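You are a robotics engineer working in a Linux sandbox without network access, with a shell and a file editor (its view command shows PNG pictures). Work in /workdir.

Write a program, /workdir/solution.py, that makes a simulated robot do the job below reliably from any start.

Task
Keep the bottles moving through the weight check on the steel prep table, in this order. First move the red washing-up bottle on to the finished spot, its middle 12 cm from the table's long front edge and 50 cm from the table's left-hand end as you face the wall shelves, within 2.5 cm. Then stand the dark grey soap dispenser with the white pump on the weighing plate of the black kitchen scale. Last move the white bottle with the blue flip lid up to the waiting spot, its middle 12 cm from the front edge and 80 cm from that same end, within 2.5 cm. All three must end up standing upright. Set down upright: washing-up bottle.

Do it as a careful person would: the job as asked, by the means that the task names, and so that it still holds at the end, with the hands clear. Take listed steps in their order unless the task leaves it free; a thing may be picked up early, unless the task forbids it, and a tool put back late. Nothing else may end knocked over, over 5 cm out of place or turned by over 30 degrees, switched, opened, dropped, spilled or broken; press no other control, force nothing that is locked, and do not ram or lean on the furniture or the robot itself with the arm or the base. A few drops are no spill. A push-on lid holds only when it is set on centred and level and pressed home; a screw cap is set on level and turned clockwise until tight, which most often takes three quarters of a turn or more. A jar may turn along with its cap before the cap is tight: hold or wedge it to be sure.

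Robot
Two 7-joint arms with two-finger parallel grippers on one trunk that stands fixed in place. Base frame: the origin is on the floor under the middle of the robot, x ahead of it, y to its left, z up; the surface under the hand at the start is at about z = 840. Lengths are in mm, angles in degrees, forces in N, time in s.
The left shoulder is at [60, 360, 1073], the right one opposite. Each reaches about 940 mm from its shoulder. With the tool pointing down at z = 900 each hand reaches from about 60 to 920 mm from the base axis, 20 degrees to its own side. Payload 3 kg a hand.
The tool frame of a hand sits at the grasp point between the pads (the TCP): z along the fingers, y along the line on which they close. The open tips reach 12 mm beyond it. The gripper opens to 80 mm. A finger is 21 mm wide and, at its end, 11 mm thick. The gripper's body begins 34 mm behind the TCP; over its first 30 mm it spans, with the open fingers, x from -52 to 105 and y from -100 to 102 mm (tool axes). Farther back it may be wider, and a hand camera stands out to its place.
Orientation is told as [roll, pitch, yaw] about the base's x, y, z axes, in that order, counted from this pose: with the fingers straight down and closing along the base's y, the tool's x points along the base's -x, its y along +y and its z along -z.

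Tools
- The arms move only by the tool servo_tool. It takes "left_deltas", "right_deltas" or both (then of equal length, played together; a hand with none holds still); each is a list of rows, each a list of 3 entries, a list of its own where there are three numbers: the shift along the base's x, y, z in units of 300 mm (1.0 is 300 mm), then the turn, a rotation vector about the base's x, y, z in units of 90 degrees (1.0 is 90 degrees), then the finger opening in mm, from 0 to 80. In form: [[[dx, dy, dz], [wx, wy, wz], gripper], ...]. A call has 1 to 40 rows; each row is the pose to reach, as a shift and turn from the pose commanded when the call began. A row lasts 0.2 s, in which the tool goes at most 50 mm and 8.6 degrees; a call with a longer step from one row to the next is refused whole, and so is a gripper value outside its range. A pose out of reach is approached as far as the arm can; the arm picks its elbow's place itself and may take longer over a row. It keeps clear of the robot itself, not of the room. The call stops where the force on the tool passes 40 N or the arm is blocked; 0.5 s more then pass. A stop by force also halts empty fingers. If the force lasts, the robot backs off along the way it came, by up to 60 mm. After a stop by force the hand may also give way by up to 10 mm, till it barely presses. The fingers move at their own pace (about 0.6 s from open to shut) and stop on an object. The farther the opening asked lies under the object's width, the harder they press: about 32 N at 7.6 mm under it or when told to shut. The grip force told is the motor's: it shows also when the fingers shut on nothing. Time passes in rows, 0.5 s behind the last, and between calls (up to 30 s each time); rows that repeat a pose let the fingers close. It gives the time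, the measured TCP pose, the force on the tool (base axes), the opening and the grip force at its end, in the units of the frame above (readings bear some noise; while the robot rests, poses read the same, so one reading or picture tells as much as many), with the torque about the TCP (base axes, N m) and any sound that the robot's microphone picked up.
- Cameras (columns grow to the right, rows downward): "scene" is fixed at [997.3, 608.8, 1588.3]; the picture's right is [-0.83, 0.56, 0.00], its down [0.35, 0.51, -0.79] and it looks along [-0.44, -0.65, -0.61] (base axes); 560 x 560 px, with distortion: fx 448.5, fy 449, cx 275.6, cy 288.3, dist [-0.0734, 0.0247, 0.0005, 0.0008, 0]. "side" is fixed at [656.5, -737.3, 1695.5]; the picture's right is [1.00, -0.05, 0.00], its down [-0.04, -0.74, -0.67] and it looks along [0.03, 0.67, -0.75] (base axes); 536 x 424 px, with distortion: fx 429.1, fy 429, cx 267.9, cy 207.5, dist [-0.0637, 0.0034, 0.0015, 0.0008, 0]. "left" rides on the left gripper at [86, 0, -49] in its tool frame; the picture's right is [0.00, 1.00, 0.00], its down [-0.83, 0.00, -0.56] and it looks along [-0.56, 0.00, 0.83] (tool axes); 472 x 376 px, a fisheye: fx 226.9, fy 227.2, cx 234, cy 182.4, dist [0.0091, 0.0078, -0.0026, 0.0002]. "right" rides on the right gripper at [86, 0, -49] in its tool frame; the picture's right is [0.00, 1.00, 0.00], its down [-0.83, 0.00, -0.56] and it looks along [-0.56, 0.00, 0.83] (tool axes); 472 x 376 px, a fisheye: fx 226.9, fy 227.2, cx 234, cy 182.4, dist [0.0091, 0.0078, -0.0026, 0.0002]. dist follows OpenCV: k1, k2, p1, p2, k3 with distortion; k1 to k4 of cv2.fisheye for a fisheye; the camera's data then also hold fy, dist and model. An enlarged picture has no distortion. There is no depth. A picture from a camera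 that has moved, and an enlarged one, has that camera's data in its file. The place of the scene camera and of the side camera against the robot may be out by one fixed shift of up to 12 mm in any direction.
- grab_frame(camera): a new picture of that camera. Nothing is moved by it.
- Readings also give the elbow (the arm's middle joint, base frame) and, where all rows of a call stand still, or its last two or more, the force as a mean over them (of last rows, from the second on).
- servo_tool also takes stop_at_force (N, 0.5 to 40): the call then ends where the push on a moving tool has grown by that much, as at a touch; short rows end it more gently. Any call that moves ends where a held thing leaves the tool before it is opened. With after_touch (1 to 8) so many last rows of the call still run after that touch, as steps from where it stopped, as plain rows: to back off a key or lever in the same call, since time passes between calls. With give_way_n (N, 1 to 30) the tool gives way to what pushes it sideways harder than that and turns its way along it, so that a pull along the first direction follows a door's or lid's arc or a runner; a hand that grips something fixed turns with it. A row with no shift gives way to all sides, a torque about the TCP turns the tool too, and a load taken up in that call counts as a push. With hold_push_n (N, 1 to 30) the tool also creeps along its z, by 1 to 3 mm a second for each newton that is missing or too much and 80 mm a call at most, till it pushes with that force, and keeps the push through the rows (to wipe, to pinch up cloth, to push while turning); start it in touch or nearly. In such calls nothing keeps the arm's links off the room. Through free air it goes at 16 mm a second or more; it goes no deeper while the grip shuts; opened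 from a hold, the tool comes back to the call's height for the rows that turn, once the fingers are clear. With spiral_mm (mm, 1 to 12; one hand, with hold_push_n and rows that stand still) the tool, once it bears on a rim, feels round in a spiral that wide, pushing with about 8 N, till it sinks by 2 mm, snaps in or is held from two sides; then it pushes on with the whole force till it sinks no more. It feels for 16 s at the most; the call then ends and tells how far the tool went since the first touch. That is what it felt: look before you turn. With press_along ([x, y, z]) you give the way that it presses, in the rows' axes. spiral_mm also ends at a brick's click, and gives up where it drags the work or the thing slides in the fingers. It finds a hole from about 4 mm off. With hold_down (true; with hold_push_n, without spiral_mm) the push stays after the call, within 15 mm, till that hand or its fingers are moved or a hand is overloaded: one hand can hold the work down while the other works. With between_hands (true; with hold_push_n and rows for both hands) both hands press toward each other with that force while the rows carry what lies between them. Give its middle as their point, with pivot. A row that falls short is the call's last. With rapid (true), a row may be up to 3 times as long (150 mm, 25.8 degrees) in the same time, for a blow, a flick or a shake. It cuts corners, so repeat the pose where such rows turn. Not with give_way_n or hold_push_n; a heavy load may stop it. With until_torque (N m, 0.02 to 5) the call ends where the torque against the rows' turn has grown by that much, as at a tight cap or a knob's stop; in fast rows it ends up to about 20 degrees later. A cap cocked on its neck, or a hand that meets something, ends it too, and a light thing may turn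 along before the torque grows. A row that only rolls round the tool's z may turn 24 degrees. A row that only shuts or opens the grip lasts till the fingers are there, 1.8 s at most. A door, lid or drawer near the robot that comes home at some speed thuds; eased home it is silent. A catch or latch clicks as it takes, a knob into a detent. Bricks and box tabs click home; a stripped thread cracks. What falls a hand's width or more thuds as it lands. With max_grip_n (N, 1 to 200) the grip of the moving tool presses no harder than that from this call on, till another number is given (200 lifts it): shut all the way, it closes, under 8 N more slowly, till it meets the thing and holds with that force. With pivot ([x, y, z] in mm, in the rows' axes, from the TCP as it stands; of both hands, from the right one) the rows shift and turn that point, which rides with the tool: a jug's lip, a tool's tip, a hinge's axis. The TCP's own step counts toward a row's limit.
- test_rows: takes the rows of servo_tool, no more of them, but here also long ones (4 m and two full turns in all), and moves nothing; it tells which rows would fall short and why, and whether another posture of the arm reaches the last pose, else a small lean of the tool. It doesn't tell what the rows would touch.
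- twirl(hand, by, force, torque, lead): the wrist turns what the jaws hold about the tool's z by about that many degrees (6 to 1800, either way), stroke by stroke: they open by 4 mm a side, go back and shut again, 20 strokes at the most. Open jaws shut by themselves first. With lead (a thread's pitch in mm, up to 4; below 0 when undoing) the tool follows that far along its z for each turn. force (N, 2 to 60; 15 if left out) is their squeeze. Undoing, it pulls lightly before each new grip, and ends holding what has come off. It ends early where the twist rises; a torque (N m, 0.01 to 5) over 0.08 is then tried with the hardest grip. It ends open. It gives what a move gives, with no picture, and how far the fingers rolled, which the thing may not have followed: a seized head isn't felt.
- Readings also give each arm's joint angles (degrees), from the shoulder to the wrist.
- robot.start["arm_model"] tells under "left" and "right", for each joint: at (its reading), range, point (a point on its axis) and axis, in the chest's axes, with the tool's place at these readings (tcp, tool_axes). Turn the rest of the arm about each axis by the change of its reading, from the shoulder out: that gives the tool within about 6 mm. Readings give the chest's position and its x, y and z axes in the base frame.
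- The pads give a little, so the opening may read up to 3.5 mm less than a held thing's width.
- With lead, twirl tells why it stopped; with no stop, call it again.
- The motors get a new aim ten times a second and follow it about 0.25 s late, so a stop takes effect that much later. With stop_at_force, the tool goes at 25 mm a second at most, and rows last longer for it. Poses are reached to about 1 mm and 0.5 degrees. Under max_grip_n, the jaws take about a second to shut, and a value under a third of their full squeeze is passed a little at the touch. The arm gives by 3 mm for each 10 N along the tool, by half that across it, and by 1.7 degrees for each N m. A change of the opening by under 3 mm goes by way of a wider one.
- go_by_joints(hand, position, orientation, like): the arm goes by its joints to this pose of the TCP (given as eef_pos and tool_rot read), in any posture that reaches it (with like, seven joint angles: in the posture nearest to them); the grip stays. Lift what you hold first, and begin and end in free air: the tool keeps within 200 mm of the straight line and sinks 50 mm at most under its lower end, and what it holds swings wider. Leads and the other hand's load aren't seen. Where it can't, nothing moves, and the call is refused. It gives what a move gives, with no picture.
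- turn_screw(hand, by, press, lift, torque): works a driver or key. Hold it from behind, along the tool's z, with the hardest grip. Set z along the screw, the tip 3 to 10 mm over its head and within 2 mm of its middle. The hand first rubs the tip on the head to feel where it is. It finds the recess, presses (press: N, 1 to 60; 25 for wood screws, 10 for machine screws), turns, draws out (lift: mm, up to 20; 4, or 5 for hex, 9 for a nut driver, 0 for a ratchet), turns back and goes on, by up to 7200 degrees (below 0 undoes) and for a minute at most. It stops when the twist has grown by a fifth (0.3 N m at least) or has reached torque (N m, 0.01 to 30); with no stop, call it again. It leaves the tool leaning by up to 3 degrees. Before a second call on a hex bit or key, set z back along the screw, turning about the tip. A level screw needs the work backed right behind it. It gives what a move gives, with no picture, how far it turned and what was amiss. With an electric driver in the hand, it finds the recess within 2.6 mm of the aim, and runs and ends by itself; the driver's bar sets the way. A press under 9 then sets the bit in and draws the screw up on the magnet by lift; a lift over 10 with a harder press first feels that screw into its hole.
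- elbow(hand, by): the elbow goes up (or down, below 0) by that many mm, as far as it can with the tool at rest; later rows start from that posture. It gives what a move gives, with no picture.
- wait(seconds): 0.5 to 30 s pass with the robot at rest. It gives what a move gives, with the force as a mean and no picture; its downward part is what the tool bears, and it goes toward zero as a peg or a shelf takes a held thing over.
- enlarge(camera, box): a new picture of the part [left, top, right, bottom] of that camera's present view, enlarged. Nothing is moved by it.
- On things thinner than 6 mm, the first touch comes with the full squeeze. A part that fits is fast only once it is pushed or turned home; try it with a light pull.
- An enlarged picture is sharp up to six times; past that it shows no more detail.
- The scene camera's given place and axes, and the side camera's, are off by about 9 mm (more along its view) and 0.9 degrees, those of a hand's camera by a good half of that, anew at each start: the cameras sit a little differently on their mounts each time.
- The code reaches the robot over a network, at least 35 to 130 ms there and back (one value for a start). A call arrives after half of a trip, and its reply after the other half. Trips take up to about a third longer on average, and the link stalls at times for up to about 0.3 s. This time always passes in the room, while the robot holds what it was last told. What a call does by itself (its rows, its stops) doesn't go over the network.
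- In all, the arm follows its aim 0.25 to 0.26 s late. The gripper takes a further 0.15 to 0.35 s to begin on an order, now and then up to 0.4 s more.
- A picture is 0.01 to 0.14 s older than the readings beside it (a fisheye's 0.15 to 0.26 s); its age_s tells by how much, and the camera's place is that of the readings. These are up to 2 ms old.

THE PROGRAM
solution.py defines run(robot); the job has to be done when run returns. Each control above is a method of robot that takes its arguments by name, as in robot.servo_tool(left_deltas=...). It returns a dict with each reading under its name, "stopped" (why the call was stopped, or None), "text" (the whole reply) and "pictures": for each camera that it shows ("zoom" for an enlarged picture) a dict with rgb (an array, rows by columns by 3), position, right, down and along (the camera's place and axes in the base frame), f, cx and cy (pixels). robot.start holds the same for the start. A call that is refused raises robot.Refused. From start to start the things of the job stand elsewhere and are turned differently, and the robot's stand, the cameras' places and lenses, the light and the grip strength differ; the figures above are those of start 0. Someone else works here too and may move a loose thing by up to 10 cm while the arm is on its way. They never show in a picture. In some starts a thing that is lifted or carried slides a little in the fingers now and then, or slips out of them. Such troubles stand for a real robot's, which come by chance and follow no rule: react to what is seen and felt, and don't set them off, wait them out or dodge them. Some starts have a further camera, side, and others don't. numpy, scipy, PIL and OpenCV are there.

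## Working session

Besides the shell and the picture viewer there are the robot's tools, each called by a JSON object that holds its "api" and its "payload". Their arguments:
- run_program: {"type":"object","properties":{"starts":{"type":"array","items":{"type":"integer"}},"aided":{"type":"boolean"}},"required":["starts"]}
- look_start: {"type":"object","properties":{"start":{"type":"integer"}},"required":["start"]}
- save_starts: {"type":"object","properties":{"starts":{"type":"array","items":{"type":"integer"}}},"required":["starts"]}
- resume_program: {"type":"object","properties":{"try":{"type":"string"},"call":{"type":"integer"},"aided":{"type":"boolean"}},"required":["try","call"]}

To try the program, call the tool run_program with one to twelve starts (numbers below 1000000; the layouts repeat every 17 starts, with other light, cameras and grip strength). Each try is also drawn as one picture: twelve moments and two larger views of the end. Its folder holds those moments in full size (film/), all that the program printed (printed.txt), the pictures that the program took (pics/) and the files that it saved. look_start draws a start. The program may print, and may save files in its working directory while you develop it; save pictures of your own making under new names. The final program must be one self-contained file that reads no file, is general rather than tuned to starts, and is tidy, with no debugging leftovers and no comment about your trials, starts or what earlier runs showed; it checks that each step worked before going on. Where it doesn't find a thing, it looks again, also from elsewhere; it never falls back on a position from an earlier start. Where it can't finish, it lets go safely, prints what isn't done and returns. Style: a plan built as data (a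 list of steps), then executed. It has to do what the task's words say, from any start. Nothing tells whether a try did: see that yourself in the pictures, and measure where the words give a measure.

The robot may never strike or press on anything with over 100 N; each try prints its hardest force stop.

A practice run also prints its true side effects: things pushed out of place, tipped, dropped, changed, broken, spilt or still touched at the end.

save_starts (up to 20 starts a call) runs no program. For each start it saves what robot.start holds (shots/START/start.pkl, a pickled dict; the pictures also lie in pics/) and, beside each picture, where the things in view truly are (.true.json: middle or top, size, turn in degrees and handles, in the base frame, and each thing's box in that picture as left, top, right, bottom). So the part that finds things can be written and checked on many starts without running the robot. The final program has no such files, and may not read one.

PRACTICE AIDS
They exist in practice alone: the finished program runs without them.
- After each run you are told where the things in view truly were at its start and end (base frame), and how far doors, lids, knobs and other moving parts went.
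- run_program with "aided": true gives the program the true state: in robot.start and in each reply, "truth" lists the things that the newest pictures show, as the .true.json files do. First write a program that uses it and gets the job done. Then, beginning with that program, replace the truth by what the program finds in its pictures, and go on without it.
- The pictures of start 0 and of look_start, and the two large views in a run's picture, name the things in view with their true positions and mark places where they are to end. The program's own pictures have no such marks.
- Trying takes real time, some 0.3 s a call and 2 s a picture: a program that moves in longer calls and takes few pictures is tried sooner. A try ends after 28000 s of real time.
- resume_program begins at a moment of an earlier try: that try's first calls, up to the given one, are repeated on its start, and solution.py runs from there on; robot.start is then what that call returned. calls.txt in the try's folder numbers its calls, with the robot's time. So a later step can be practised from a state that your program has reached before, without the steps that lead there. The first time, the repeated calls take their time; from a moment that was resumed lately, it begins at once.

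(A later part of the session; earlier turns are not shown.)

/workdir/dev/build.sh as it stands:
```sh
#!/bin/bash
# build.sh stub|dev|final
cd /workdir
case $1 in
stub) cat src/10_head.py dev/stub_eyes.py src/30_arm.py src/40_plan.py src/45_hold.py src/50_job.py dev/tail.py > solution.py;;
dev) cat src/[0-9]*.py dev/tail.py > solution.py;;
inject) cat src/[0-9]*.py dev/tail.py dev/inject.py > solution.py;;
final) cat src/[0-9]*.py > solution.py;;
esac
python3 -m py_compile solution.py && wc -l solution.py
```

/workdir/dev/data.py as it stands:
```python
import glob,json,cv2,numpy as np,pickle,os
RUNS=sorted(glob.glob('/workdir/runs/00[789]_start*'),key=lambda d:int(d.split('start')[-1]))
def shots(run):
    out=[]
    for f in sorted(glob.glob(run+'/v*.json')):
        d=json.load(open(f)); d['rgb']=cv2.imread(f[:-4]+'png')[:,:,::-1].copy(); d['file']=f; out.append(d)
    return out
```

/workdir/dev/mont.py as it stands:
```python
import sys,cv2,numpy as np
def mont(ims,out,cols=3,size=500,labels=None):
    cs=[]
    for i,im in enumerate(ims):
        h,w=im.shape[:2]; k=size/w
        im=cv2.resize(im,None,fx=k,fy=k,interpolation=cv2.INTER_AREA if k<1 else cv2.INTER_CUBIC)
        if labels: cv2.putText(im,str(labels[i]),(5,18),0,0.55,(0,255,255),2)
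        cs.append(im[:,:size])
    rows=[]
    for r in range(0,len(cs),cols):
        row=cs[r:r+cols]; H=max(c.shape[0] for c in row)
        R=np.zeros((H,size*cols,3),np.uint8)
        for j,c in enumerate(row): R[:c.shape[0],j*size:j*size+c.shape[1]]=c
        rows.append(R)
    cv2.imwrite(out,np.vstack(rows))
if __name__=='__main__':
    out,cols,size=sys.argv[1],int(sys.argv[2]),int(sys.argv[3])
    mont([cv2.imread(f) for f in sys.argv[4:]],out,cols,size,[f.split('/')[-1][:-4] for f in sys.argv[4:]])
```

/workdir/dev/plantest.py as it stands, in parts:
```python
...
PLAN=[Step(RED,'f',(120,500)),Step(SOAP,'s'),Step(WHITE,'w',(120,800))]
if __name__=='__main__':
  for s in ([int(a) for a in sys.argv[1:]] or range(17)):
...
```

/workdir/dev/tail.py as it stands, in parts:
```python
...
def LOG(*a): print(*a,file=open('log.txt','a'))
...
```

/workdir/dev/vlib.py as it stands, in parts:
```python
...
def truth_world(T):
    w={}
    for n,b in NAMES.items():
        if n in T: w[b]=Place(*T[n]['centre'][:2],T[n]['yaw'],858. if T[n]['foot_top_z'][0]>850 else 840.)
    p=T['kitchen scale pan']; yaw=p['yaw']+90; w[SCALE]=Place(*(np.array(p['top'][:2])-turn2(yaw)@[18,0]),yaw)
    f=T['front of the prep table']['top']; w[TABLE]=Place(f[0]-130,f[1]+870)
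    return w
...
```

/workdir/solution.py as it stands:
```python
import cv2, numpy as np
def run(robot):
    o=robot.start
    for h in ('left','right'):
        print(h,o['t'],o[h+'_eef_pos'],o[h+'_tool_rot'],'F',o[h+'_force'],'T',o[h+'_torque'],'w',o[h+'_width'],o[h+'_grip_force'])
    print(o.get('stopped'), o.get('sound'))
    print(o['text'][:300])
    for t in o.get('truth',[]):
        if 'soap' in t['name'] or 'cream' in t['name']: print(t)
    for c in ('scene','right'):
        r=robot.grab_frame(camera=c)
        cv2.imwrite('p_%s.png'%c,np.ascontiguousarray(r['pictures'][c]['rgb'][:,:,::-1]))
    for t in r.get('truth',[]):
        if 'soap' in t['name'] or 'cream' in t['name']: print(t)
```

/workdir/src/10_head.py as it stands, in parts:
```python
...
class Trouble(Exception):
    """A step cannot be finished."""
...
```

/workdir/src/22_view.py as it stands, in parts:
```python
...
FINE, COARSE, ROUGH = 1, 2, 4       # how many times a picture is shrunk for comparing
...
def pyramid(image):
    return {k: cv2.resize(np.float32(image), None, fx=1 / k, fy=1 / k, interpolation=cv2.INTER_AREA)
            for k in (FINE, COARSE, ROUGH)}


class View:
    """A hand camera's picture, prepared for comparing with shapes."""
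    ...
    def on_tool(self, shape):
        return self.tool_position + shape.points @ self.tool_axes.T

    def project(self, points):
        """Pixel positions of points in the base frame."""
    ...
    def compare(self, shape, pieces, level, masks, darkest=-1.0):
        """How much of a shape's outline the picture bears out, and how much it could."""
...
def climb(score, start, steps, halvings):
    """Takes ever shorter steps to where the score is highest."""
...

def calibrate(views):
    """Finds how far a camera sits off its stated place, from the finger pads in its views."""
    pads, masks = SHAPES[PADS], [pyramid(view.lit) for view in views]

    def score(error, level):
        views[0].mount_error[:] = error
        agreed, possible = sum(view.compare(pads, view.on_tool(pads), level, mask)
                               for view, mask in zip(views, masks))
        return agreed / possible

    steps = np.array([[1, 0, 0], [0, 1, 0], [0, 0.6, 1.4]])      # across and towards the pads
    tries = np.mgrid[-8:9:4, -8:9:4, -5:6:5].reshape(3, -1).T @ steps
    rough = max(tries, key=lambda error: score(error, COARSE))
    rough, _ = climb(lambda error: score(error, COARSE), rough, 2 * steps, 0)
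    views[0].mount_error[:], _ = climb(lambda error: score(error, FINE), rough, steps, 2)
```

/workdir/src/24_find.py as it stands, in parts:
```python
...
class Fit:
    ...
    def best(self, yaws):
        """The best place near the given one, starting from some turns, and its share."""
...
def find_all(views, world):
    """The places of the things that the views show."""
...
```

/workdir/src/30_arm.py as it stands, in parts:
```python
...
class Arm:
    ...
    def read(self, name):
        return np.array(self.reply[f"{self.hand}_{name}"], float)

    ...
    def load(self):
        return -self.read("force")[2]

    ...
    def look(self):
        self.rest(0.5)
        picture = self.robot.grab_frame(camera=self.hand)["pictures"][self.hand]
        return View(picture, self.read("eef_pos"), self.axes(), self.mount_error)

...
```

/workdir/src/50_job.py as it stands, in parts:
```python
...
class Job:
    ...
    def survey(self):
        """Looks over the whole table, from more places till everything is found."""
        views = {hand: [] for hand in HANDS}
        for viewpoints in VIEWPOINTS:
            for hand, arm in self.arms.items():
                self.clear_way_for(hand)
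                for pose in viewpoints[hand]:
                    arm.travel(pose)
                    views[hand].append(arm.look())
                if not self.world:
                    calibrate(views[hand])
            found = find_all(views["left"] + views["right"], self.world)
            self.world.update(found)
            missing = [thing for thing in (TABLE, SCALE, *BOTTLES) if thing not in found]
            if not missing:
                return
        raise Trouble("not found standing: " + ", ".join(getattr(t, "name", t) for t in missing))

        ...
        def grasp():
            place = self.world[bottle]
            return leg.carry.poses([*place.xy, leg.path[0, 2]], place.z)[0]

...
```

```bash
cd /workdir && cat dev/vlib.py; sed -n 1,60p dev/evalglance.py; ls runs/014_start60 | head -80 | tr '\n' ' '; python3 -c "
import json;d=json.load(open('runs/014_start60/v054.json'));print({k:v for k,v in d.items() if k!='truth'})"
```

```text
import sys; sys.path.insert(0,'/workdir/dev')
from data import *
from mont import mont
cv2.setNumThreads(1)
exec(''.join(open(f).read() for f in sorted(glob.glob('/workdir/src/[0-3]*.py'))))
NAMES={'washing-up liquid':RED,'grey soap dispenser':SOAP,'cream cleaner':WHITE}
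def truth_world(T):
    w={}
    for n,b in NAMES.items():
        if n in T: w[b]=Place(*T[n]['centre'][:2],T[n]['yaw'],858. if T[n]['foot_top_z'][0]>850 else 840.)
    p=T['kitchen scale pan']; yaw=p['yaw']+90; w[SCALE]=Place(*(np.array(p['top'][:2])-turn2(yaw)@[18,0]),yaw)
    f=T['front of the prep table']['top']; w[TABLE]=Place(f[0]-130,f[1]+870)
    return w
def mkviews(run,mounts=None):
    S=shots(run); mounts=mounts or {h:np.zeros(3) for h in HANDS}; V=[]
    for d in S:
        R=Rotation.from_euler('xyz',d['rot'],degrees=True).as_matrix()@np.diag([-1,1,-1.])
        v=View(d,np.array(d['tcp']),R,mounts[d['hand']]); v.hand=d['hand']; v.truth=truth_world(d['truth']); v.kind=d['stack'][1:3]; v.d=d; V.append(v)
    return V,mounts
def overlay(v,items,k=2,mask=True):
    im=cv2.resize(v.picture['rgb'][:,:,::-1].copy(),None,fx=k,fy=k,interpolation=cv2.INTER_CUBIC)
    if mask:
        m=cv2.resize(np.uint8(v.clear),None,fx=k,fy=k,interpolation=cv2.INTER_NEAREST)
        cv2.drawContours(im,cv2.findContours(m,cv2.RETR_LIST,cv2.CHAIN_APPROX_NONE)[0],-1,(255,0,255),1)
    for t,pl in items:
        sh=SHAPES[t]; P=sh.at(pl); lab=np.zeros(im.shape[:2],np.uint8); tones=list({tuple(t) for t in sh.tones})
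        for i in np.lexsort((-np.linalg.norm(P.mean(1)-v.position,axis=1),sh.heights)): cv2.fillConvexPoly(lab,cv2.convexHull(np.int32(((v.project(P[i])+.5)*k-.5)*16)),tones.index(tuple(sh.tones[i]))+1,shift=4)
        e=(lab!=np.roll(lab,1,0))|(lab!=np.roll(lab,1,1)); im[e]=(0,255,0)
    return im
def calviews(r):
    C=json.load(open('/workdir/dev/calib.json'))[r]
    return mkviews(r,{h:np.array(C[h]) for h in HANDS})[0]
def crop(v,t,p,k=3,draw=True,sz=None):
    sh=(t,p); o=v.project(SHAPES[t].at(p).reshape(-1,3)); c=(o.min(0)+o.max(0))/2; h=sz or max((o.max(0)-o.min(0)).max()/2+8,30)
    im=overlay(v,[sh] if draw else [],k,False); im=cv2.copyMakeBorder(im,600,600,600,600,0)
    x,y=(c*k+600).astype(int); h=int(h*k); return im[y-h:y+h,x-h:x+h]
exec(open('/workdir/dev/vlib.py').read())
import multiprocessing as mp,time,pickle
def one(r):
    V=calviews(r); out=[]; rng=np.random.default_rng(1)
    for v in V:
        if v.kind[0]!='glance': continue
        T=v.truth; ax=v.tool_axes[:,2]
        def dist(b):
            d=np.array([*T[b].xy,T[b].z+b.grip_height])-v.tool_position; h=d@ax; return min(np.linalg.norm(d-h*ax),np.linalg.norm(d[:2]+0*ax[:2]))
        b=min(BOTTLES,key=dist); p=T[b]
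        rng_=np.linalg.norm(np.array([*p.xy,p.z+b.grip_height])-v.tool_position)
        kind='after' if v.kind[1]=='perform' else 'grasp' if rng_<35 else 'hover'
        sg=1.5 if kind=='grasp' else 4; g=replace(p,x=p.x+rng.normal()*sg,y=p.y+rng.normal()*sg)
        f=Fit(b,[v],T,g); q,s=f.best([p.yaw+rng.normal()*sg*1.5]); 
        rec=dict(r=r,file=v.d['file'],b=b.name[:3],kind=kind,e=q.xy-p.xy,dy=wrap(q.yaw-p.yaw,180 if b is RED else 360),s=s,flip=DBG['flip'],others=[],tilt=np.degrees(np.arccos(-ax[2])))
        a=rng.uniform(0,6.3); rec['false']=[]
        for m in (30,60,100):
            g=replace(p,x=p.x+m*np.cos(a),y=p.y+m*np.sin(a)); q,s=Fit(b,[v],T,g).best([p.yaw]); rec['false'].append((m,np.linalg.norm(q.xy-p.xy),s))
        for o in (SCALE,*BOTTLES)*(len(sys.argv)>1):
            if o is not b:
                f=Fit(o,[v],T,T[o])
                if f.sights:
                    st=(*T[o].xy,T[o].yaw); pos=f.compare(st,FINE)[1]
                    full=v.compare(SHAPES[o],SHAPES[o].at(T[o]),FINE,pyramid(np.ones(v.lit.shape)))[1]
                    q,s=f.best([T[o].yaw])
                    a=rng.uniform(0,6.3); g=replace(T[o],x=T[o].x+70*np.cos(a),y=T[o].y+70*np.sin(a)); f2=Fit(o,[v],T,g); q2,s2=f2.best([T[o].yaw])
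                    rec['others'].append((getattr(o,'name',o)[:3],v.distance(T[o].xy),pos,full,np.linalg.norm(q.xy-T[o].xy),s,np.linalg.norm(q2.xy-g.xy),s2))
        out.append(rec)
    return out
with mp.Pool(2) as p: R=sum(p.map(one,RUNS,1),[])
pickle.dump(R,open('/workdir/dev/glance.pkl','wb'))
for b in ('red','whi','soa'):
    for k in ('hover','grasp','after'):
        X=[x for x in R if x['b']==b and x['kind']==k]; e=np.array([np.linalg.norm(x['e']) for x in X]); dy=np.abs([x['dy'] for x in X]); s=np.array([x['s'] for x in X])
        F=[f for x in X for f in x['false']]
        print(b,k,len(X),'err',np.percentile(e,[50,90,100]).round(1),'yaw',np.percentile(dy,[50,90,100]).round(0),'n>20:',(dy>20).sum(),'s',np.percentile(s,[0,5,50]).round(2),'flip',np.percentile([x['flip'] for x in X],[0,10,50]).round(3),'false max',np.sort([f[2] for f in F if f[1]>10])[-3:].round(2))
calls.txt film film.png log.txt pics printed.txt solution.py v004.json v004.png v007.json v007.png v011.json v011.png v014.json v014.png v018.json v018.png v021.json v021.png v031.json v031.png v035.json v035.png v038.json v038.png v042.json v042.png v045.json v045.png v048.json v048.png v051.json v051.png v054.json v054.png v069.json v069.png v074.json v074.png v077.json v077.png v081.json v081.png v084.json v084.png v087.json v087.png v090.json v090.png v101.json v101.png v106.json v106.png v109.json v109.png v113.json v113.png v116.json v116.png {'position': [614.6, -150.6, 964.5], 'right': [0.2932, 0.956, 0.0037], 'down': [0.2232, -0.0722, 0.9721], 'along': [0.9296, -0.2842, -0.2345], 'f': 226.9, 'cx': 234.0, 'cy': 182.4, 'fy': 227.2, 'dist': [0.0091, 0.0078, -0.0026, 0.0002], 'model': 'fisheye', 'age_s': 0.174, 'hand': 'right', 'tcp': [707.5, -179.5, 985.6], 'rot': [0.3, -42.2, -17.2], 'width':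 80.0, 'stack': ['look', 'reach_for', 'perform', 'carry_out'], 't': 147.6, 'other': [480.4, 599.2, 1259.5]}
```

```bash
cd /workdir && python3 - <<'E'
import cv2,numpy as np
ims=[cv2.imread('runs/014_start60/v%03d.png'%n) for n in (48,51,54)]
cv2.imwrite('viz/s60.png',np.hstack(ims))
E
```

```text
(no output)
```

View /workdir/viz/s60.png

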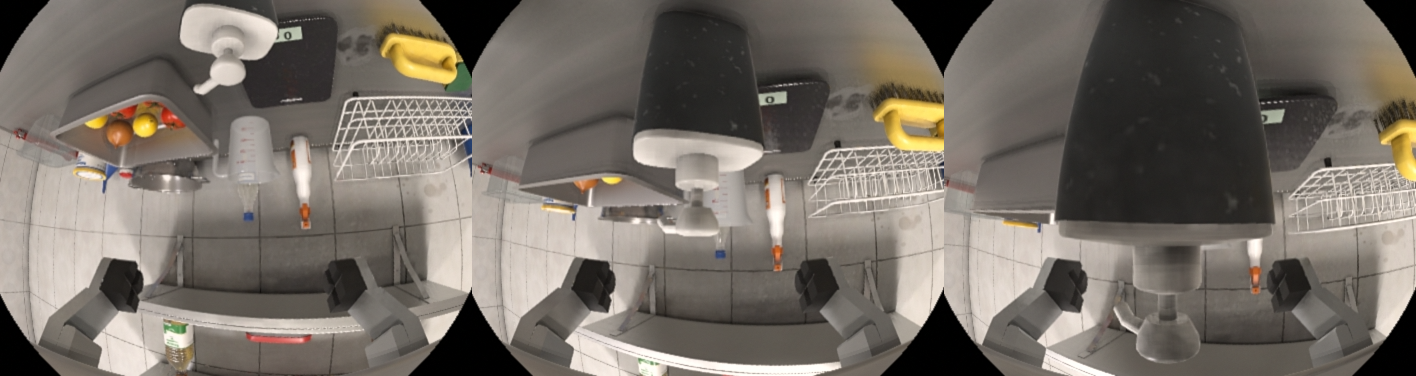

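```bash
cd /workdir && cat dev/data.py; ls shots | tr '\n' ' '; ls shots/9 shots/9/pics; python3 -c "
import json,glob
for f in glob.glob('shots/9/pics/*scene.true.json'): print([ (t['name'],t.get('centre'),t.get('yaw')) for t in json.load(open(f)) if t['name'] in ('washing-up liquid','grey soap dispenser','cream cleaner')])"; for r in runs/*; do n=$(ls $r/v*.json 2>/dev/null | wc -l); [ $n -gt 0 ] && echo -n "$r:$n "; done
```

```text
import glob,json,cv2,numpy as np,pickle,os
RUNS=sorted(glob.glob('/workdir/runs/00[789]_start*'),key=lambda d:int(d.split('start')[-1]))
def shots(run):
    out=[]
    for f in sorted(glob.glob(run+'/v*.json')):
        d=json.load(open(f)); d['rgb']=cv2.imread(f[:-4]+'png')[:,:,::-1].copy(); d['file']=f; out.append(d)
    return out
0 1 10 11 12 13 14 15 16 2 3 4 5 6 7 8 9 shots/9:
pics
start.pkl

shots/9/pics:
000_left.json
000_left.png
000_left.true.json
000_right.json
000_right.png
000_right.true.json
000_scene.json
000_scene.png
000_scene.true.json
000_side.json
000_side.png
000_side.true.json
runs/007_start0:26 runs/007_start1:26 runs/008_start11:29 runs/008_start3:35 runs/008_start4:33 runs/008_start5:52 runs/008_start6:33 runs/008_start7:33 runs/009_start10:46 runs/009_start12:30 runs/009_start13:37 runs/009_start14:37 runs/009_start15:34 runs/009_start16:39 runs/009_start2:30 runs/009_start8:43 runs/009_start9:30 runs/010_start17:39 runs/010_start18:26 runs/010_start20:29 runs/010_start23:30 runs/011_start19:26 runs/011_start21:30 runs/011_start22:41 runs/011_start24:55 runs/011_start25:29 runs/011_start26:26 runs/011_start27:26 runs/011_start28:26 runs/011_start29:26 runs/011_start30:30 runs/011_start31:36 runs/011_start32:30 runs/012_start33:42 runs/012_start36:50 runs/012_start38:47 runs/012_start45:36 runs/012_start46:49 runs/012_start49:45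 runs/014_start56:42 runs/014_start60:26 Traceback (most recent call last):
  File "<string>", line 3, in <module>
    for f in glob.glob('shots/9/pics/*scene.true.json'): print([ (t['name'],t.get('centre'),t.get('yaw')) for t in json.load(open(f)) if t['name'] in ('washing-up liquid','grey soap dispenser','cream cleaner')])
                                                                                                                                         ~^^^^^^^^
TypeError: string indices must be integers, not 'str'
```

```bash
cd /workdir && python3 -c "
import json
d=json.load(open('shots/9/pics/000_scene.true.json')); print(type(d), list(d)[:5] if isinstance(d,dict) else d[:2])
" ; cat > dev/evalgrasp.py <<'E'
exec(open('/workdir/dev/vlib.py').read())
import multiprocessing as mp,re
def layout(n):
    T={}
    for f in glob.glob('/workdir/shots/%d/pics/*.true.json'%(n%17)):
        d=json.load(open(f)); d=d if isinstance(d,list) else next(v for v in d.values() if isinstance(v,list))
        for t in d: T[t['name']]=t
    return T
def load(r):
    S=shots(r); mounts={h:np.zeros(3) for h in HANDS}; V=[]; n=int(r.split('start')[-1]); T0=layout(n); gripped=set()
    for d in S:
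        R=Rotation.from_euler('xyz',d['rot'],degrees=True).as_matrix()@np.diag([-1,1,-1.])
        v=View(d,np.array(d['tcp']),R,mounts[d['hand']]); v.hand=d['hand']; v.d=d; v.aided=bool(d['truth'])
        v.truth=truth_world({**T0,**d['truth']}); V.append(v)
    for h in HANDS: calibrate([v for v in V[:4] if v.hand==h])
    return V,mounts
def grasps(V):
    """(bottle, views before, view at grasp)"""
    gripped=set()
    for i,v in enumerate(V):
        if 'reach_for' not in v.d['stack'][:3]: continue
        T=v.truth
        b=min(BOTTLES,key=lambda b:np.linalg.norm(np.array([*T[b].xy,T[b].z+b.grip_height])-v.tool_position))
        if np.linalg.norm(np.array([*T[b].xy,T[b].z+b.grip_height])-v.tool_position)<25:
            if v.aided or b not in gripped:
                before=[]; j=i-1
                while 'reach_for' in V[j].d['stack'][:3]: before.insert(0,V[j]); j-=1
                yield b,before,v
            gripped.add(b)
def one(r):
    V,m=load(r); out=[]
    for b,before,v in grasps(V):
        p=v.truth[b]; ax=v.tool_axes; az=np.arctan2(-ax[0,1],ax[1,1]); F=np.array([[np.cos(az),np.sin(az)],[-np.sin(az),np.cos(az)]])
        tilt=np.degrees(np.arccos(-ax[2,2])); e=[]
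        for u in before+[v]:
            g=replace(p,x=p.x+2,y=p.y-2); q,s=Fit(b,[u],v.truth,g).best([p.yaw+2]); e.append((*(F@(q.xy-p.xy)).round(1),round(s,2)))
        out.append(dict(r=r[14:],b=b.name[:3],tilt=round(tilt),e=e,tcp=(F@(v.tool_position[:2]-p.xy)).round(1),m=m[v.hand].round(1),file=v.d['file']))
    return out
if __name__=='__main__':
    RR=[r for r in sorted(glob.glob('/workdir/runs/0*_start*')) if glob.glob(r+'/v*.json') and '/012' not in r]
    with mp.Pool(2) as p: R=sum(p.map(one,RR,1),[])
    pickle.dump(R,open('/workdir/dev/grasp.pkl','wb'))
    for x in R:
        if x['tilt']>10: print(x['r'],x['b'],x['tilt'],[tuple(map(float,a)) for a in x['e']],'tcp',x['tcp'],'m',x['m'])
    for b in ('red','whi','soa'):
        X=[x for x in R if x['b']==b and x['tilt']<10]
        for k in (-2,-1):
            e=np.array([x['e'][k] for x in X]); print(b,len(X),k,'mean',e.mean(0).round(1),'sd',e.std(0).round(1),'max',np.abs(e).max(0))
E
time python3 dev/evalgrasp.py
```

```text
<class 'dict'> ['time_s', 'things']
007_start0 soa 30 [(0.2, 1.0, 0.63), (0.0, 0.0, 0.54), (0.2, 1.0, 0.42)] tcp [ 0.1 -0.1] m [ 2.2  2.  -1. ]
007_start1 soa 42 [(3.1, 0.8, 0.74), (1.4, -0.3, 0.57), (-1.4, 0.3, 0.42)] tcp [-0.2  0.1] m [ 1.2  2.9 -0.7]
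008_start11 soa 30 [(-0.1, -2.0, 0.61), (0.0, 0.0, 0.53), (-0.9, 1.1, 0.29)] tcp [-0.6 -0.8] m [ 0.8 -2.8 -3.2]
008_start3 soa 30 [(1.0, 0.0, 0.67), (1.0, 0.0, 0.58), (1.9, 2.1, 0.29)] tcp [-0.1 -1. ] m [ 5.  -3.2  7. ]
008_start4 soa 42 [(-2.0, -0.2, 0.71), (-1.0, -0.1, 0.6), (-2.1, 0.8, 0.35)] tcp [-0.1 -0.3] m [0.2 1.9 2.1]
008_start5 soa 42 [(-3.1, -0.5, 0.68), (-2.6, -1.4, 0.49), (-1.8, 1.3, 0.35)] tcp [-1.2 -1.6] m [-7. -2. -8.]
008_start5 soa 42 [(-2.7, -1.7, 0.72), (-2.7, -1.7, 0.54), (-1.9, -0.5, 0.41)] tcp [-0.5 -1. ] m [-7. -2. -8.]
008_start6 soa 42 [(2.2, -0.2, 0.71), (1.3, -0.6, 0.55), (4.6, -3.6, 0.27)] tcp [ 0.3 -0.7] m [ 0.5 -2.1  9.1]
008_start7 soa 42 [(0.7, 0.7, 0.72), (-0.7, 0.7, 0.54), (0.7, 0.7, 0.35)] tcp [-1.1  0.4] m [ 2.5  7.4 -2.4]
009_start10 soa 30 [(-1.5, -2.6, 0.6), (-1.9, -1.2, 0.54), (-0.9, 0.5, 0.33)] tcp [-0.3  1.9] m [1.8 0.7 4.6]
009_start10 soa 42 [(-1.8, -2.6, 0.71), (-2.4, -1.8, 0.52), (-1.6, -1.2, 0.32)] tcp [ 1.4 -0.8] m [1.8 0.7 4.6]
009_start12 soa 42 [(0.0, 0.0, 0.67), (0.0, 0.0, 0.47), (0.0, 2.2, 0.29)] tcp [-0.2 -0.1] m [-0.5 -0.8 -1.4]
009_start13 soa 42 [(-0.9, -0.4, 0.64), (0.4, -0.9, 0.5), (1.3, -0.5, 0.31)] tcp [ 1.5 -0.2] m [-5.  -1.  -9.5]
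009_start14 soa 42 [(-1.7, -1.1, 0.7), (-1.7, -1.1, 0.5), (-1.1, -1.9, 0.15)] tcp [-1.4 -0.7] m [-1.2 -1.5  3.5]
009_start15 soa 42 [(-0.6, -1.3, 0.64), (-1.0, -0.3, 0.47), (0.3, -1.0, 0.39)] tcp [0.3 0.8] m [ 1.   2.2 -3.2]
009_start16 red 20 [(-0.5, 1.9, 0.49), (-0.5, 1.9, 0.45), (-0.8, 2.9, 0.22)] tcp [-0.9 -0.9] m [-0.5  4.2 -5.2]
009_start16 soa 42 [(0.2, -2.2, 0.66), (-1.2, -1.9, 0.48), (-0.7, -2.7, 0.28)] tcp [-1.3  0.8] m [-1.8 -1.1  5.6]
009_start16 soa 42 [(-0.7, -2.1, 0.68), (-1.4, -1.4, 0.56), (-2.1, 0.7, 0.35)] tcp [-1.  1.] m [-1.8 -1.1  5.6]
009_start2 soa 42 [(-2.0, 0.1, 0.7), (-1.0, 0.0, 0.58), (3.3, 5.9, 0.32)] tcp [-0.6 -1.6] m [-2.8  2.   8.8]
009_start8 soa 30 [(-0.7, 1.9, 0.67), (0.6, 1.3, 0.58), (2.5, 2.0, 0.27)] tcp [-0.6 -0.9] m [ 4.2 -0.4  7.7]
009_start8 soa 30 [(-0.7, 1.9, 0.66), (0.6, 1.3, 0.59), (2.5, 2.0, 0.31)] tcp [-1.9 -0.1] m [ 4.2 -0.4  7.7]
009_start9 soa 42 [(-2.5, 1.3, 0.71), (-2.5, 1.3, 0.54), (-1.0, -0.3, 0.28)] tcp [-0.  -0.3] m [-3.  -1.2  3.2]
010_start17 soa 30 [(0.6, -2.2, 0.64), (0.8, -1.2, 0.54), (0.2, 1.0, 0.33)] tcp [ 1.1 -1.4] m [-2.5 -2.5  7. ]
010_start18 soa 42 [(-0.9, -0.5, 0.73), (-2.2, -0.2, 0.59), (-1.9, 1.2, 0.41)] tcp [-0.6 -0.6] m [-3.   6.2 -5.9]
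010_start20 soa 30 [(1.0, 0.0, 0.67), (1.0, 0.0, 0.56), (2.0, 0.0, 0.43)] tcp [0.7 0.2] m [ 3.   2.  -8.8]
011_start19 soa 42 [(-0.0, -1.0, 0.72), (-0.0, -1.0, 0.55), (6.2, 4.8, 0.34)] tcp [-0.7 -0.8] m [-0.5  1.3  0.7]
011_start22 soa 42 [(1.4, 1.8, 0.72), (-0.4, 0.9, 0.56), (1.3, -2.7, 0.28)] tcp [2.3 0.8] m [ 2.5 -0.8  1. ]
011_start25 soa 30 [(1.6, 1.6, 0.66), (0.6, 1.3, 0.59), (0.9, 0.3, 0.35)] tcp [ 1.8 -0. ] m [ 0.2 -0.4  4.2]
011_start26 soa 42 [(0.0, 0.0, 0.69), (-1.0, -0.3, 0.56), (-3.2, 0.2, 0.34)] tcp [-1.4  0.2] m [ 2.  -0.5  8.8]
011_start27 soa 30 [(-0.5, -0.9, 0.61), (-1.4, -0.4, 0.53), (-0.4, 1.4, 0.32)] tcp [-1.7 -0.8] m [  1.2 -10.2  -2.8]
011_start28 soa 30 [(-1.1, -0.9, 0.61), (-1.0, 0.1, 0.55), (0.1, 1.0, 0.36)] tcp [-0.6  0.2] m [-3.8  0.6 -2.1]
011_start29 soa 42 [(-0.5, -0.9, 0.67), (0.0, 0.0, 0.46), (-0.9, 2.7, 0.34)] tcp [1.7 0.6] m [ 4.   4.  -4.2]
014_start56 soa 42 [(0.9, -1.8, 0.7), (0.5, -0.9, 0.58), (-3.1, -0.5, 0.14)] tcp [ 0.9 -0.7] m [-1.  -5.4 -0.4]
014_start60 soa 42 [(-7.5, 4.0, 0.71), (-9.7, 4.4, 0.54), (-10.9, 5.0, 0.29)] tcp [-9.1  4. ] m [ 5.  -3.1  5.6]
red 38 -2 mean [ 0.  -0.2  0.6] sd [0.9 0.7 0. ] max [4.1  2.9  0.65]
red 38 -1 mean [ 0.8 -0.2  0.4] sd [0.7 0.8 0. ] max [3.1  3.9  0.48]
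whi 56 -2 mean [-0.7 -0.1  0.5] sd [0.8 0.9 0. ] max [3.7  4.8  0.62]
whi 56 -1 mean [-0.7  0.   0.4] sd [0.8 0.8 0. ] max [3.   4.1  0.52]
soa 14 -2 mean [-0.5 -0.4  0.6] sd [1.  0.9 0. ] max [2.2  2.   0.63]
soa 14 -1 mean [-0.4 -0.3  0.5] sd [1.2 1.2 0.1] max [2.2  3.5  0.59]
real	0m59.845s
user	1m46.531s
sys	0m4.750s
```

```bash
cd /workdir && cat dev/truemount.py; cat > dev/dbg6.py <<'E'
exec(open('/workdir/dev/evalgrasp.py').read().split("if __name__")[0])
r='/workdir/runs/014_start60'
V,m=load(r); print(m)
def padov(v,k=4):
    im=cv2.resize(v.picture['rgb'][:,:,::-1].copy(),None,fx=k,fy=k,interpolation=cv2.INTER_CUBIC)
    for P in v.on_tool(SHAPES[PADS]):
        cv2.polylines(im,[cv2.convexHull(np.int32(((v.project(P)+.5)*k-.5)*16))],True,(0,255,0),1,shift=4)
    return np.hstack([im[235*k:335*k,80*k:170*k],im[235*k:335*k,305*k:395*k]])
rows=[np.hstack([padov(v) for v in V[:2]]),np.hstack([padov(v) for v in V[2:4]])]
cv2.imwrite('/workdir/viz/pads60.png',np.vstack(rows))
views=V[2:4]; pads=SHAPES[PADS]; masks=[pyramid(v.lit) for v in views]
def score(e,level=FINE):
    views[0].mount_error[:]=e
    a,p=sum(v.compare(pads,v.on_tool(pads),level,k) for v,k in zip(views,masks)); return a/p
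steps=np.array([[1,0,0],[0,1,0],[0,.6,1.4]])
print(score(m['right'].copy()))
res=[]
for g in np.mgrid[-8:9:4,-8:9:4,-8:9:4].reshape(3,-1).T@steps:
    e,s=climb(score,g,steps*2,2); res.append((round(s,3),tuple(e.round(1))))
print(sorted(set(res))[::-1][:8])
E
python3 dev/dbg6.py
```

```text
exec(open('/workdir/dev/vlib.py').read())
import multiprocessing as mp
def items_of(v):
    out=[]
    for t in (*BOTTLES,SCALE):
        if t not in v.truth: continue
        p=v.truth[t]; d=np.linalg.norm(p.xy-v.position[:2])
        if d>480: continue
        occ=[pc for b in BOTTLES if b is not t and b in v.truth and (t is SCALE or np.linalg.norm(v.truth[b].xy-v.position[:2])<d) for pc in placed(b,v.truth[b])]
        m=v.clear&~v.covered(occ)
        if v.compare(placed(t,p),FINE,m)[1]>20: out.append((v,t,m))
    return out
def setm(vs,e):
    for v in vs:
        v.mount_error=np.array(e[:3]); v.axes=Rotation.from_rotvec(e[3:],degrees=True).as_matrix()@np.array([v.picture[k] for k in ('right','down','along')])
def one(r):
    V,M=mkviews(r); res={}
    for h in HANDS:
        vs=[v for v in V if v.hand==h]
        sv=[v for v in vs if v.kind[0]=='survey']; gl=[v for v in vs if v.kind[0]!='survey']
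        vs=sv[:2]+sv[-2:]+gl[::max(1,len(gl)//5)][:6]
        I=[(v,placed(t,v.truth[t]),m) for v in vs for v,t,m in items_of(v)]
        def sc(e):
            setm(vs,e); a=np.array([v.compare(s,W,m) for v,s,m in I]); return np.mean(a[:,0]/(a[:,1]+20))-0.0005*np.sum(np.square(e[3:])/0.09)
        old=OLD.get(r,{}).get(h)
        if old is None: W=COARSE; e,q=climb(lambda e:sc([*e,0,0,0]),[0,0,0],[3,3,3],0); e=[*e,0,0,0]
        else: e=old
        W=FINE
        # rotate about a point 200 mm ahead to decouple
        def ex(u): return np.array([u[0]+3.5*u[4],u[1]-3.5*u[3],*u[2:]])
        e=np.array(e); u=np.array([e[0]-3.5*e[4],e[1]+3.5*e[3],*e[2:]])
        u,q=climb(lambda u:sc(ex(u)),u,[1,1,1,.3,.3,.3],1); res[h]=ex(u).tolist()
        print(r[-7:],h,np.round(res[h],2),round(q,3),len(I),flush=True)
    return r,res
OLD=json.load(open('/workdir/dev/mounts.json')) if os.path.exists('/workdir/dev/mounts.json') else {}
if __name__=='__main__':
    with mp.Pool(2) as p: json.dump(dict(p.map(one,RUNS,1)),open('/workdir/dev/mounts.json','w'))
{'left': array([-2.5 ,  2.8 ,  2.45]), 'right': array([ 5. , -3.1,  5.6])}
0.3094182
[(np.float32(0.729), (np.float64(0.5), np.float64(0.1), np.float64(11.9))), (np.float32(0.309), (np.float64(5.0), np.float64(-3.1), np.float64(5.6))), (np.float32(0.276), (np.float64(-4.5), np.float64(-3.1), np.float64(5.6))), (np.float32(0.251), (np.float64(-2.0), np.float64(-1.4), np.float64(8.4))), (np.float32(0.214), (np.float64(10.5), np.float64(-13.2), np.float64(-6.3))), (np.float32(0.21), (np.float64(-5.5), np.float64(-8.2), np.float64(0.7))), (np.float32(0.206), (np.float64(0.5), np.float64(4.0), np.float64(7.0))), (np.float32(0.199), (np.float64(8.0), np.float64(-5.1), np.float64(2.1)))]
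```

View /workdir/viz/pads60.png

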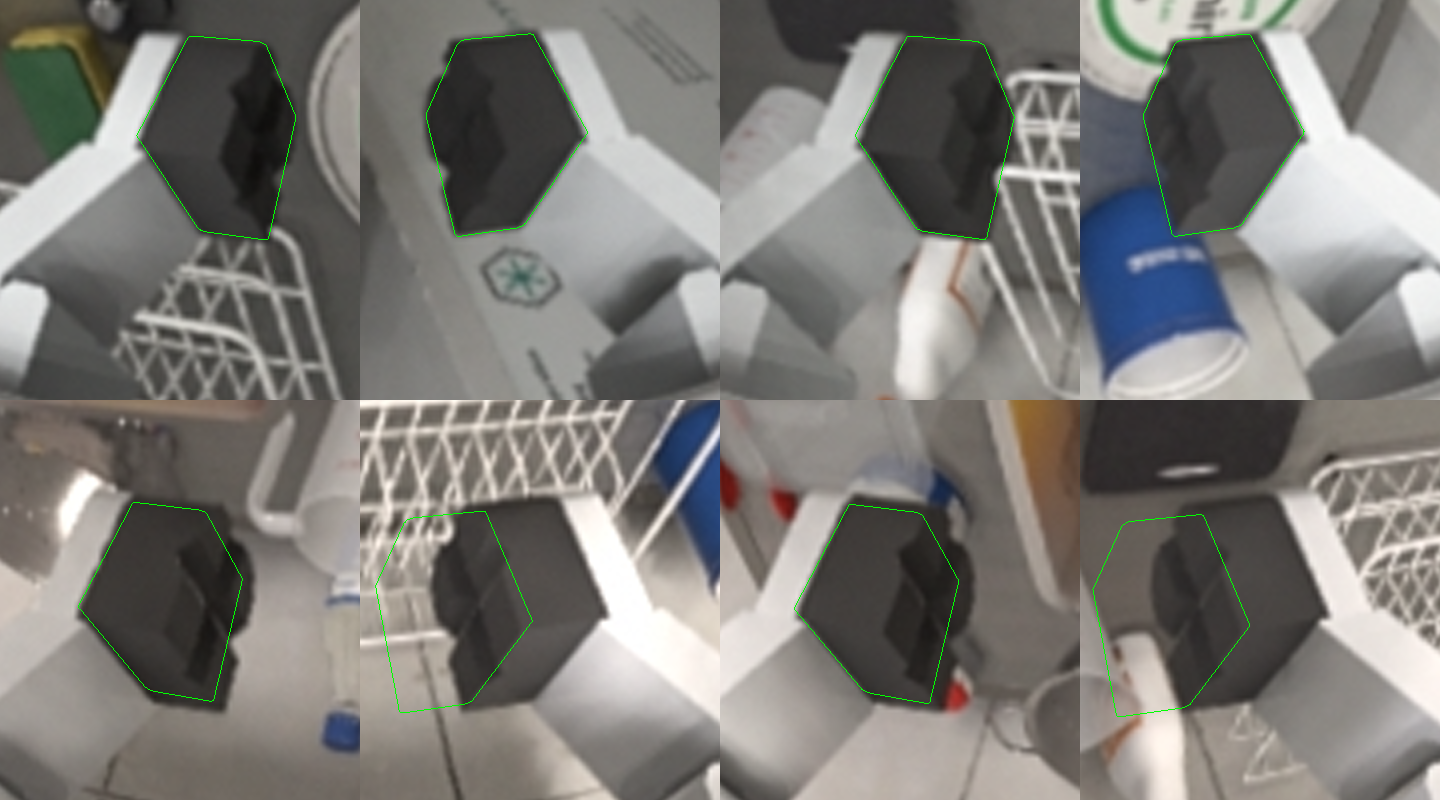

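{"api": "save_starts", "payload": {"starts": [1000,1001,1002,1003,1004,1005,1006,1007,1008,1009,1010,1011,1012,1013,1014,1015,1016,1017,1018,1019]}}

```text
shots/1000: start.pkl, pics/000_scene.true.json, pics/000_right.true.json, pics/000_left.true.json, pics/000_side.true.json
shots/1001: start.pkl, pics/000_scene.true.json, pics/000_right.true.json, pics/000_left.true.json, pics/000_side.true.json
shots/1002: start.pkl, pics/000_scene.true.json, pics/000_right.true.json, pics/000_left.true.json, pics/000_side.true.json
shots/1003: start.pkl, pics/000_scene.true.json, pics/000_right.true.json, pics/000_left.true.json, pics/000_side.true.json
shots/1004: start.pkl, pics/000_scene.true.json, pics/000_right.true.json, pics/000_left.true.json, pics/000_side.true.json
shots/1005: start.pkl, pics/000_scene.true.json, pics/000_right.true.json, pics/000_left.true.json, pics/000_side.true.json
shots/1006: start.pkl, pics/000_scene.true.json, pics/000_right.true.json, pics/000_left.true.json, pics/000_side.true.json
shots/1007: start.pkl, pics/000_scene.true.json, pics/000_right.true.json, pics/000_left.true.json, pics/000_side.true.json
shots/1008: start.pkl, pics/000_scene.true.json, pics/000_right.true.json, pics/000_left.true.json, pics/000_side.true.json
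shots/1009: start.pkl, pics/000_scene.true.json, pics/000_right.true.json, pics/000_left.true.json, pics/000_side.true.json
shots/1010: start.pkl, pics/000_scene.true.json, pics/000_right.true.json, pics/000_left.true.json, pics/000_side.true.json
shots/1011: start.pkl, pics/000_scene.true.json, pics/000_right.true.json, pics/000_left.true.json, pics/000_side.true.json
shots/1012: start.pkl, pics/000_scene.true.json, pics/000_right.true.json, pics/000_left.true.json, pics/000_side.true.json
shots/1013: start.pkl, pics/000_scene.true.json, pics/000_right.true.json, pics/000_left.true.json, pics/000_side.true.json
shots/1014: start.pkl, pics/000_scene.true.json, pics/000_right.true.json, pics/000_left.true.json, pics/000_side.true.json
shots/1015: start.pkl, pics/000_scene.true.json, pics/000_right.true.json, pics/000_left.true.json, pics/000_side.true.json
shots/1016: start.pkl, pics/000_scene.true.json, pics/000_right.true.json, pics/000_left.true.json, pics/000_side.true.json
shots/1017: start.pkl, pics/000_scene.true.json, pics/000_right.true.json, pics/000_left.true.json, pics/000_side.true.json
shots/1018: start.pkl, pics/000_scene.true.json, pics/000_right.true.json, pics/000_left.true.json, pics/000_side.true.json
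shots/1019: start.pkl, pics/000_scene.true.json, pics/000_right.true.json, pics/000_left.true.json, pics/000_side.true.json
```

{"api": "save_starts", "payload": {"starts": [1020,1021,1022,1023,1024,1025,1026,1027,1028,1029,1030,1031,1032,1033,1034,1035,1036,1037,1038,1039]}}

```text
shots/1020: start.pkl, pics/000_scene.true.json, pics/000_right.true.json, pics/000_left.true.json, pics/000_side.true.json
shots/1021: start.pkl, pics/000_scene.true.json, pics/000_right.true.json, pics/000_left.true.json, pics/000_side.true.json
shots/1022: start.pkl, pics/000_scene.true.json, pics/000_right.true.json, pics/000_left.true.json, pics/000_side.true.json
shots/1023: start.pkl, pics/000_scene.true.json, pics/000_right.true.json, pics/000_left.true.json, pics/000_side.true.json
shots/1024: start.pkl, pics/000_scene.true.json, pics/000_right.true.json, pics/000_left.true.json, pics/000_side.true.json
shots/1025: start.pkl, pics/000_scene.true.json, pics/000_right.true.json, pics/000_left.true.json, pics/000_side.true.json
shots/1026: start.pkl, pics/000_scene.true.json, pics/000_right.true.json, pics/000_left.true.json, pics/000_side.true.json
shots/1027: start.pkl, pics/000_scene.true.json, pics/000_right.true.json, pics/000_left.true.json, pics/000_side.true.json
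shots/1028: start.pkl, pics/000_scene.true.json, pics/000_right.true.json, pics/000_left.true.json, pics/000_side.true.json
shots/1029: start.pkl, pics/000_scene.true.json, pics/000_right.true.json, pics/000_left.true.json, pics/000_side.true.json
shots/1030: start.pkl, pics/000_scene.true.json, pics/000_right.true.json, pics/000_left.true.json, pics/000_side.true.json
shots/1031: start.pkl, pics/000_scene.true.json, pics/000_right.true.json, pics/000_left.true.json, pics/000_side.true.json
shots/1032: start.pkl, pics/000_scene.true.json, pics/000_right.true.json, pics/000_left.true.json, pics/000_side.true.json
shots/1033: start.pkl, pics/000_scene.true.json, pics/000_right.true.json, pics/000_left.true.json, pics/000_side.true.json
shots/1034: start.pkl, pics/000_scene.true.json, pics/000_right.true.json, pics/000_left.true.json, pics/000_side.true.json
shots/1035: start.pkl, pics/000_scene.true.json, pics/000_right.true.json, pics/000_left.true.json, pics/000_side.true.json
shots/1036: start.pkl, pics/000_scene.true.json, pics/000_right.true.json, pics/000_left.true.json, pics/000_side.true.json
shots/1037: start.pkl, pics/000_scene.true.json, pics/000_right.true.json, pics/000_left.true.json, pics/000_side.true.json
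shots/1038: start.pkl, pics/000_scene.true.json, pics/000_right.true.json, pics/000_left.true.json, pics/000_side.true.json
shots/1039: start.pkl, pics/000_scene.true.json, pics/000_right.true.json, pics/000_left.true.json, pics/000_side.true.json
```

```bash
cd /workdir && python3 - <<'E'
def rep(f,a,b):
    s=open(f).read(); assert s.count(a)==1,(f,a); open(f,'w').write(s.replace(a,b))
s=open('src/22_view.py').read()
a=s.index('def calibrate(views):')
s=s[:a]+'''def calibrate(views):
    """Finds how far a camera sits off its stated place, from the finger pads in its views."""
    pads, masks = SHAPES[PADS], [pyramid(view.lit) for view in views]

    def score(error, level):
        views[0].mount_error[:] = error
        agreed, possible = sum(view.compare(pads, view.on_tool(pads), level, mask)
                               for view, mask in zip(views, masks))
        return agreed / (possible + 1)

    rough, coarse, fine = (partial(score, level=level) for level in (ROUGH, COARSE, FINE))
    steps = np.array([[1, 0, 0], [0, 1, 0], [0, 0.6, 1.4]])      # across and towards the pads
    guesses = np.mgrid[-15:16:3, -18:19:3, -20:21:4].reshape(3, -1).T @ steps
    guesses = sorted(guesses, key=rough)[-10:]
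    error, _ = max((climb(coarse, guess, 2 * steps, 1) for guess in guesses), key=itemgetter(1))
    views[0].mount_error[:], share = climb(fine, error, steps, 2)
    return share
'''
open('src/22_view.py','w').write(s)
E
cat > dev/evalcal.py <<'E'
exec(open('/workdir/dev/vlib.py').read())
import multiprocessing as mp,time
def cams(job):
    if 'shots' in job:
        S=pickle.load(open(job+'/start.pkl','rb'))
        for h in HANDS:
            R=Rotation.from_euler('xyz',S[h+'_tool_rot'],degrees=True).as_matrix()@np.diag([-1,1,-1.])
            yield h,[(S['pictures'][h],np.array(S[h+'_eef_pos']),R)]
    else:
        S=shots(job)[:4]
        for h in HANDS:
            yield h,[(d,np.array(d['tcp']),Rotation.from_euler('xyz',d['rot'],degrees=True).as_matrix()@np.diag([-1,1,-1.])) for d in S if d['hand']==h]
def one(job):
    out=[]; rng=np.random.default_rng(hash(job)%1000)
    for h,items in cams(job):
        m=np.zeros(3); V=[View(p,t,R,m) for p,t,R in items]; t0=time.time(); s=calibrate(V); t0=time.time()-t0; ref=m.copy()
        want=rng.normal(size=3)*[3,3,5.5]*1.5; shift=ref-want; m2=np.zeros(3)
        V2=[View({**p,'position':np.array(p['position'])+shift@v.axes},t,R,m2) for (p,t,R),v in zip(items,V)]; s2=calibrate(V2)
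        out.append((job[9:],h,len(items),ref,float(s),want,np.abs(m2-want).max(),float(s2),t0))
    return out
J=[r for r in sorted(glob.glob('/workdir/runs/0*_start*')) if glob.glob(r+'/v*.json')]+sorted(glob.glob('/workdir/shots/*'))
with mp.Pool(2) as p: R=sum(p.map(one,J,1),[])
E_=np.array([x[3] for x in R]); print(len(R),'sd',E_.std(0).round(1),'mean',E_.mean(0).round(1),'max',np.abs(E_).max(0).round(1),'time',np.mean([x[-1] for x in R]))
for n in (1,2): print(n,np.percentile([x[4] for x in R if x[2]==n],[0,2,10,50]).round(2))
for x in R:
    if x[4]<0.55 or x[6]>1.2: print(x[:3],x[3].round(1),round(x[4],2),x[5].round(1),round(x[6],1),round(x[7],2))
E
time python3 dev/evalcal.py
```

```text
196 sd [3.3 3.1 5.9] mean [ 0.3  0.  -0.2] max [10.8 10.2 20. ] time 1.761718209908933
1 [0.6  0.63 0.65 0.75]
2 [0.65 0.66 0.68 0.73]
('shots/14', 'right', 1) [-1.  -1.2  3.5] 0.79 [ -0.6  13.8 -28.2] 56.2 0.5
real	5m55.969s
user	11m31.140s
sys	0m2.622s
```

```bash
cd /workdir && python3 - <<'E'
def rep(f,a,b):
    s=open(f).read(); assert s.count(a)==1,(f,a); open(f,'w').write(s.replace(a,b))
rep('src/22_view.py','''    """Finds how far a camera sits off its stated place, from the finger pads in its views."""
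''','''    """Finds how far a camera sits off its stated place, from the finger pads in its views.

    Gives the share of the pads' outline that the views then bear out.
    """
''')
rep('src/50_job.py','''                    views[hand].append(arm.look())
                if not self.world:
                    calibrate(views[hand])
            found = find_all(views["left"] + views["right"], self.world)
''','''                    views[hand].append(arm.look())
            if not self.world and min(map(calibrate, views.values())) < SURE_FIT:
                missing = [PADS]
                continue
            found = find_all(views["left"] + views["right"], self.world)
''')
rep('src/50_job.py','''raise Trouble("not found standing: " +''','''raise Trouble("not found: " +''')
E
cat >> dev/tail.py <<'E'
_cal=calibrate
def calibrate(v):
    r=_cal(v); LOG('see cal',v[0].mount_error.round(1),round(float(r),2)); return r
E
dev/build.sh dev
```

```text
1227 solution.py
```

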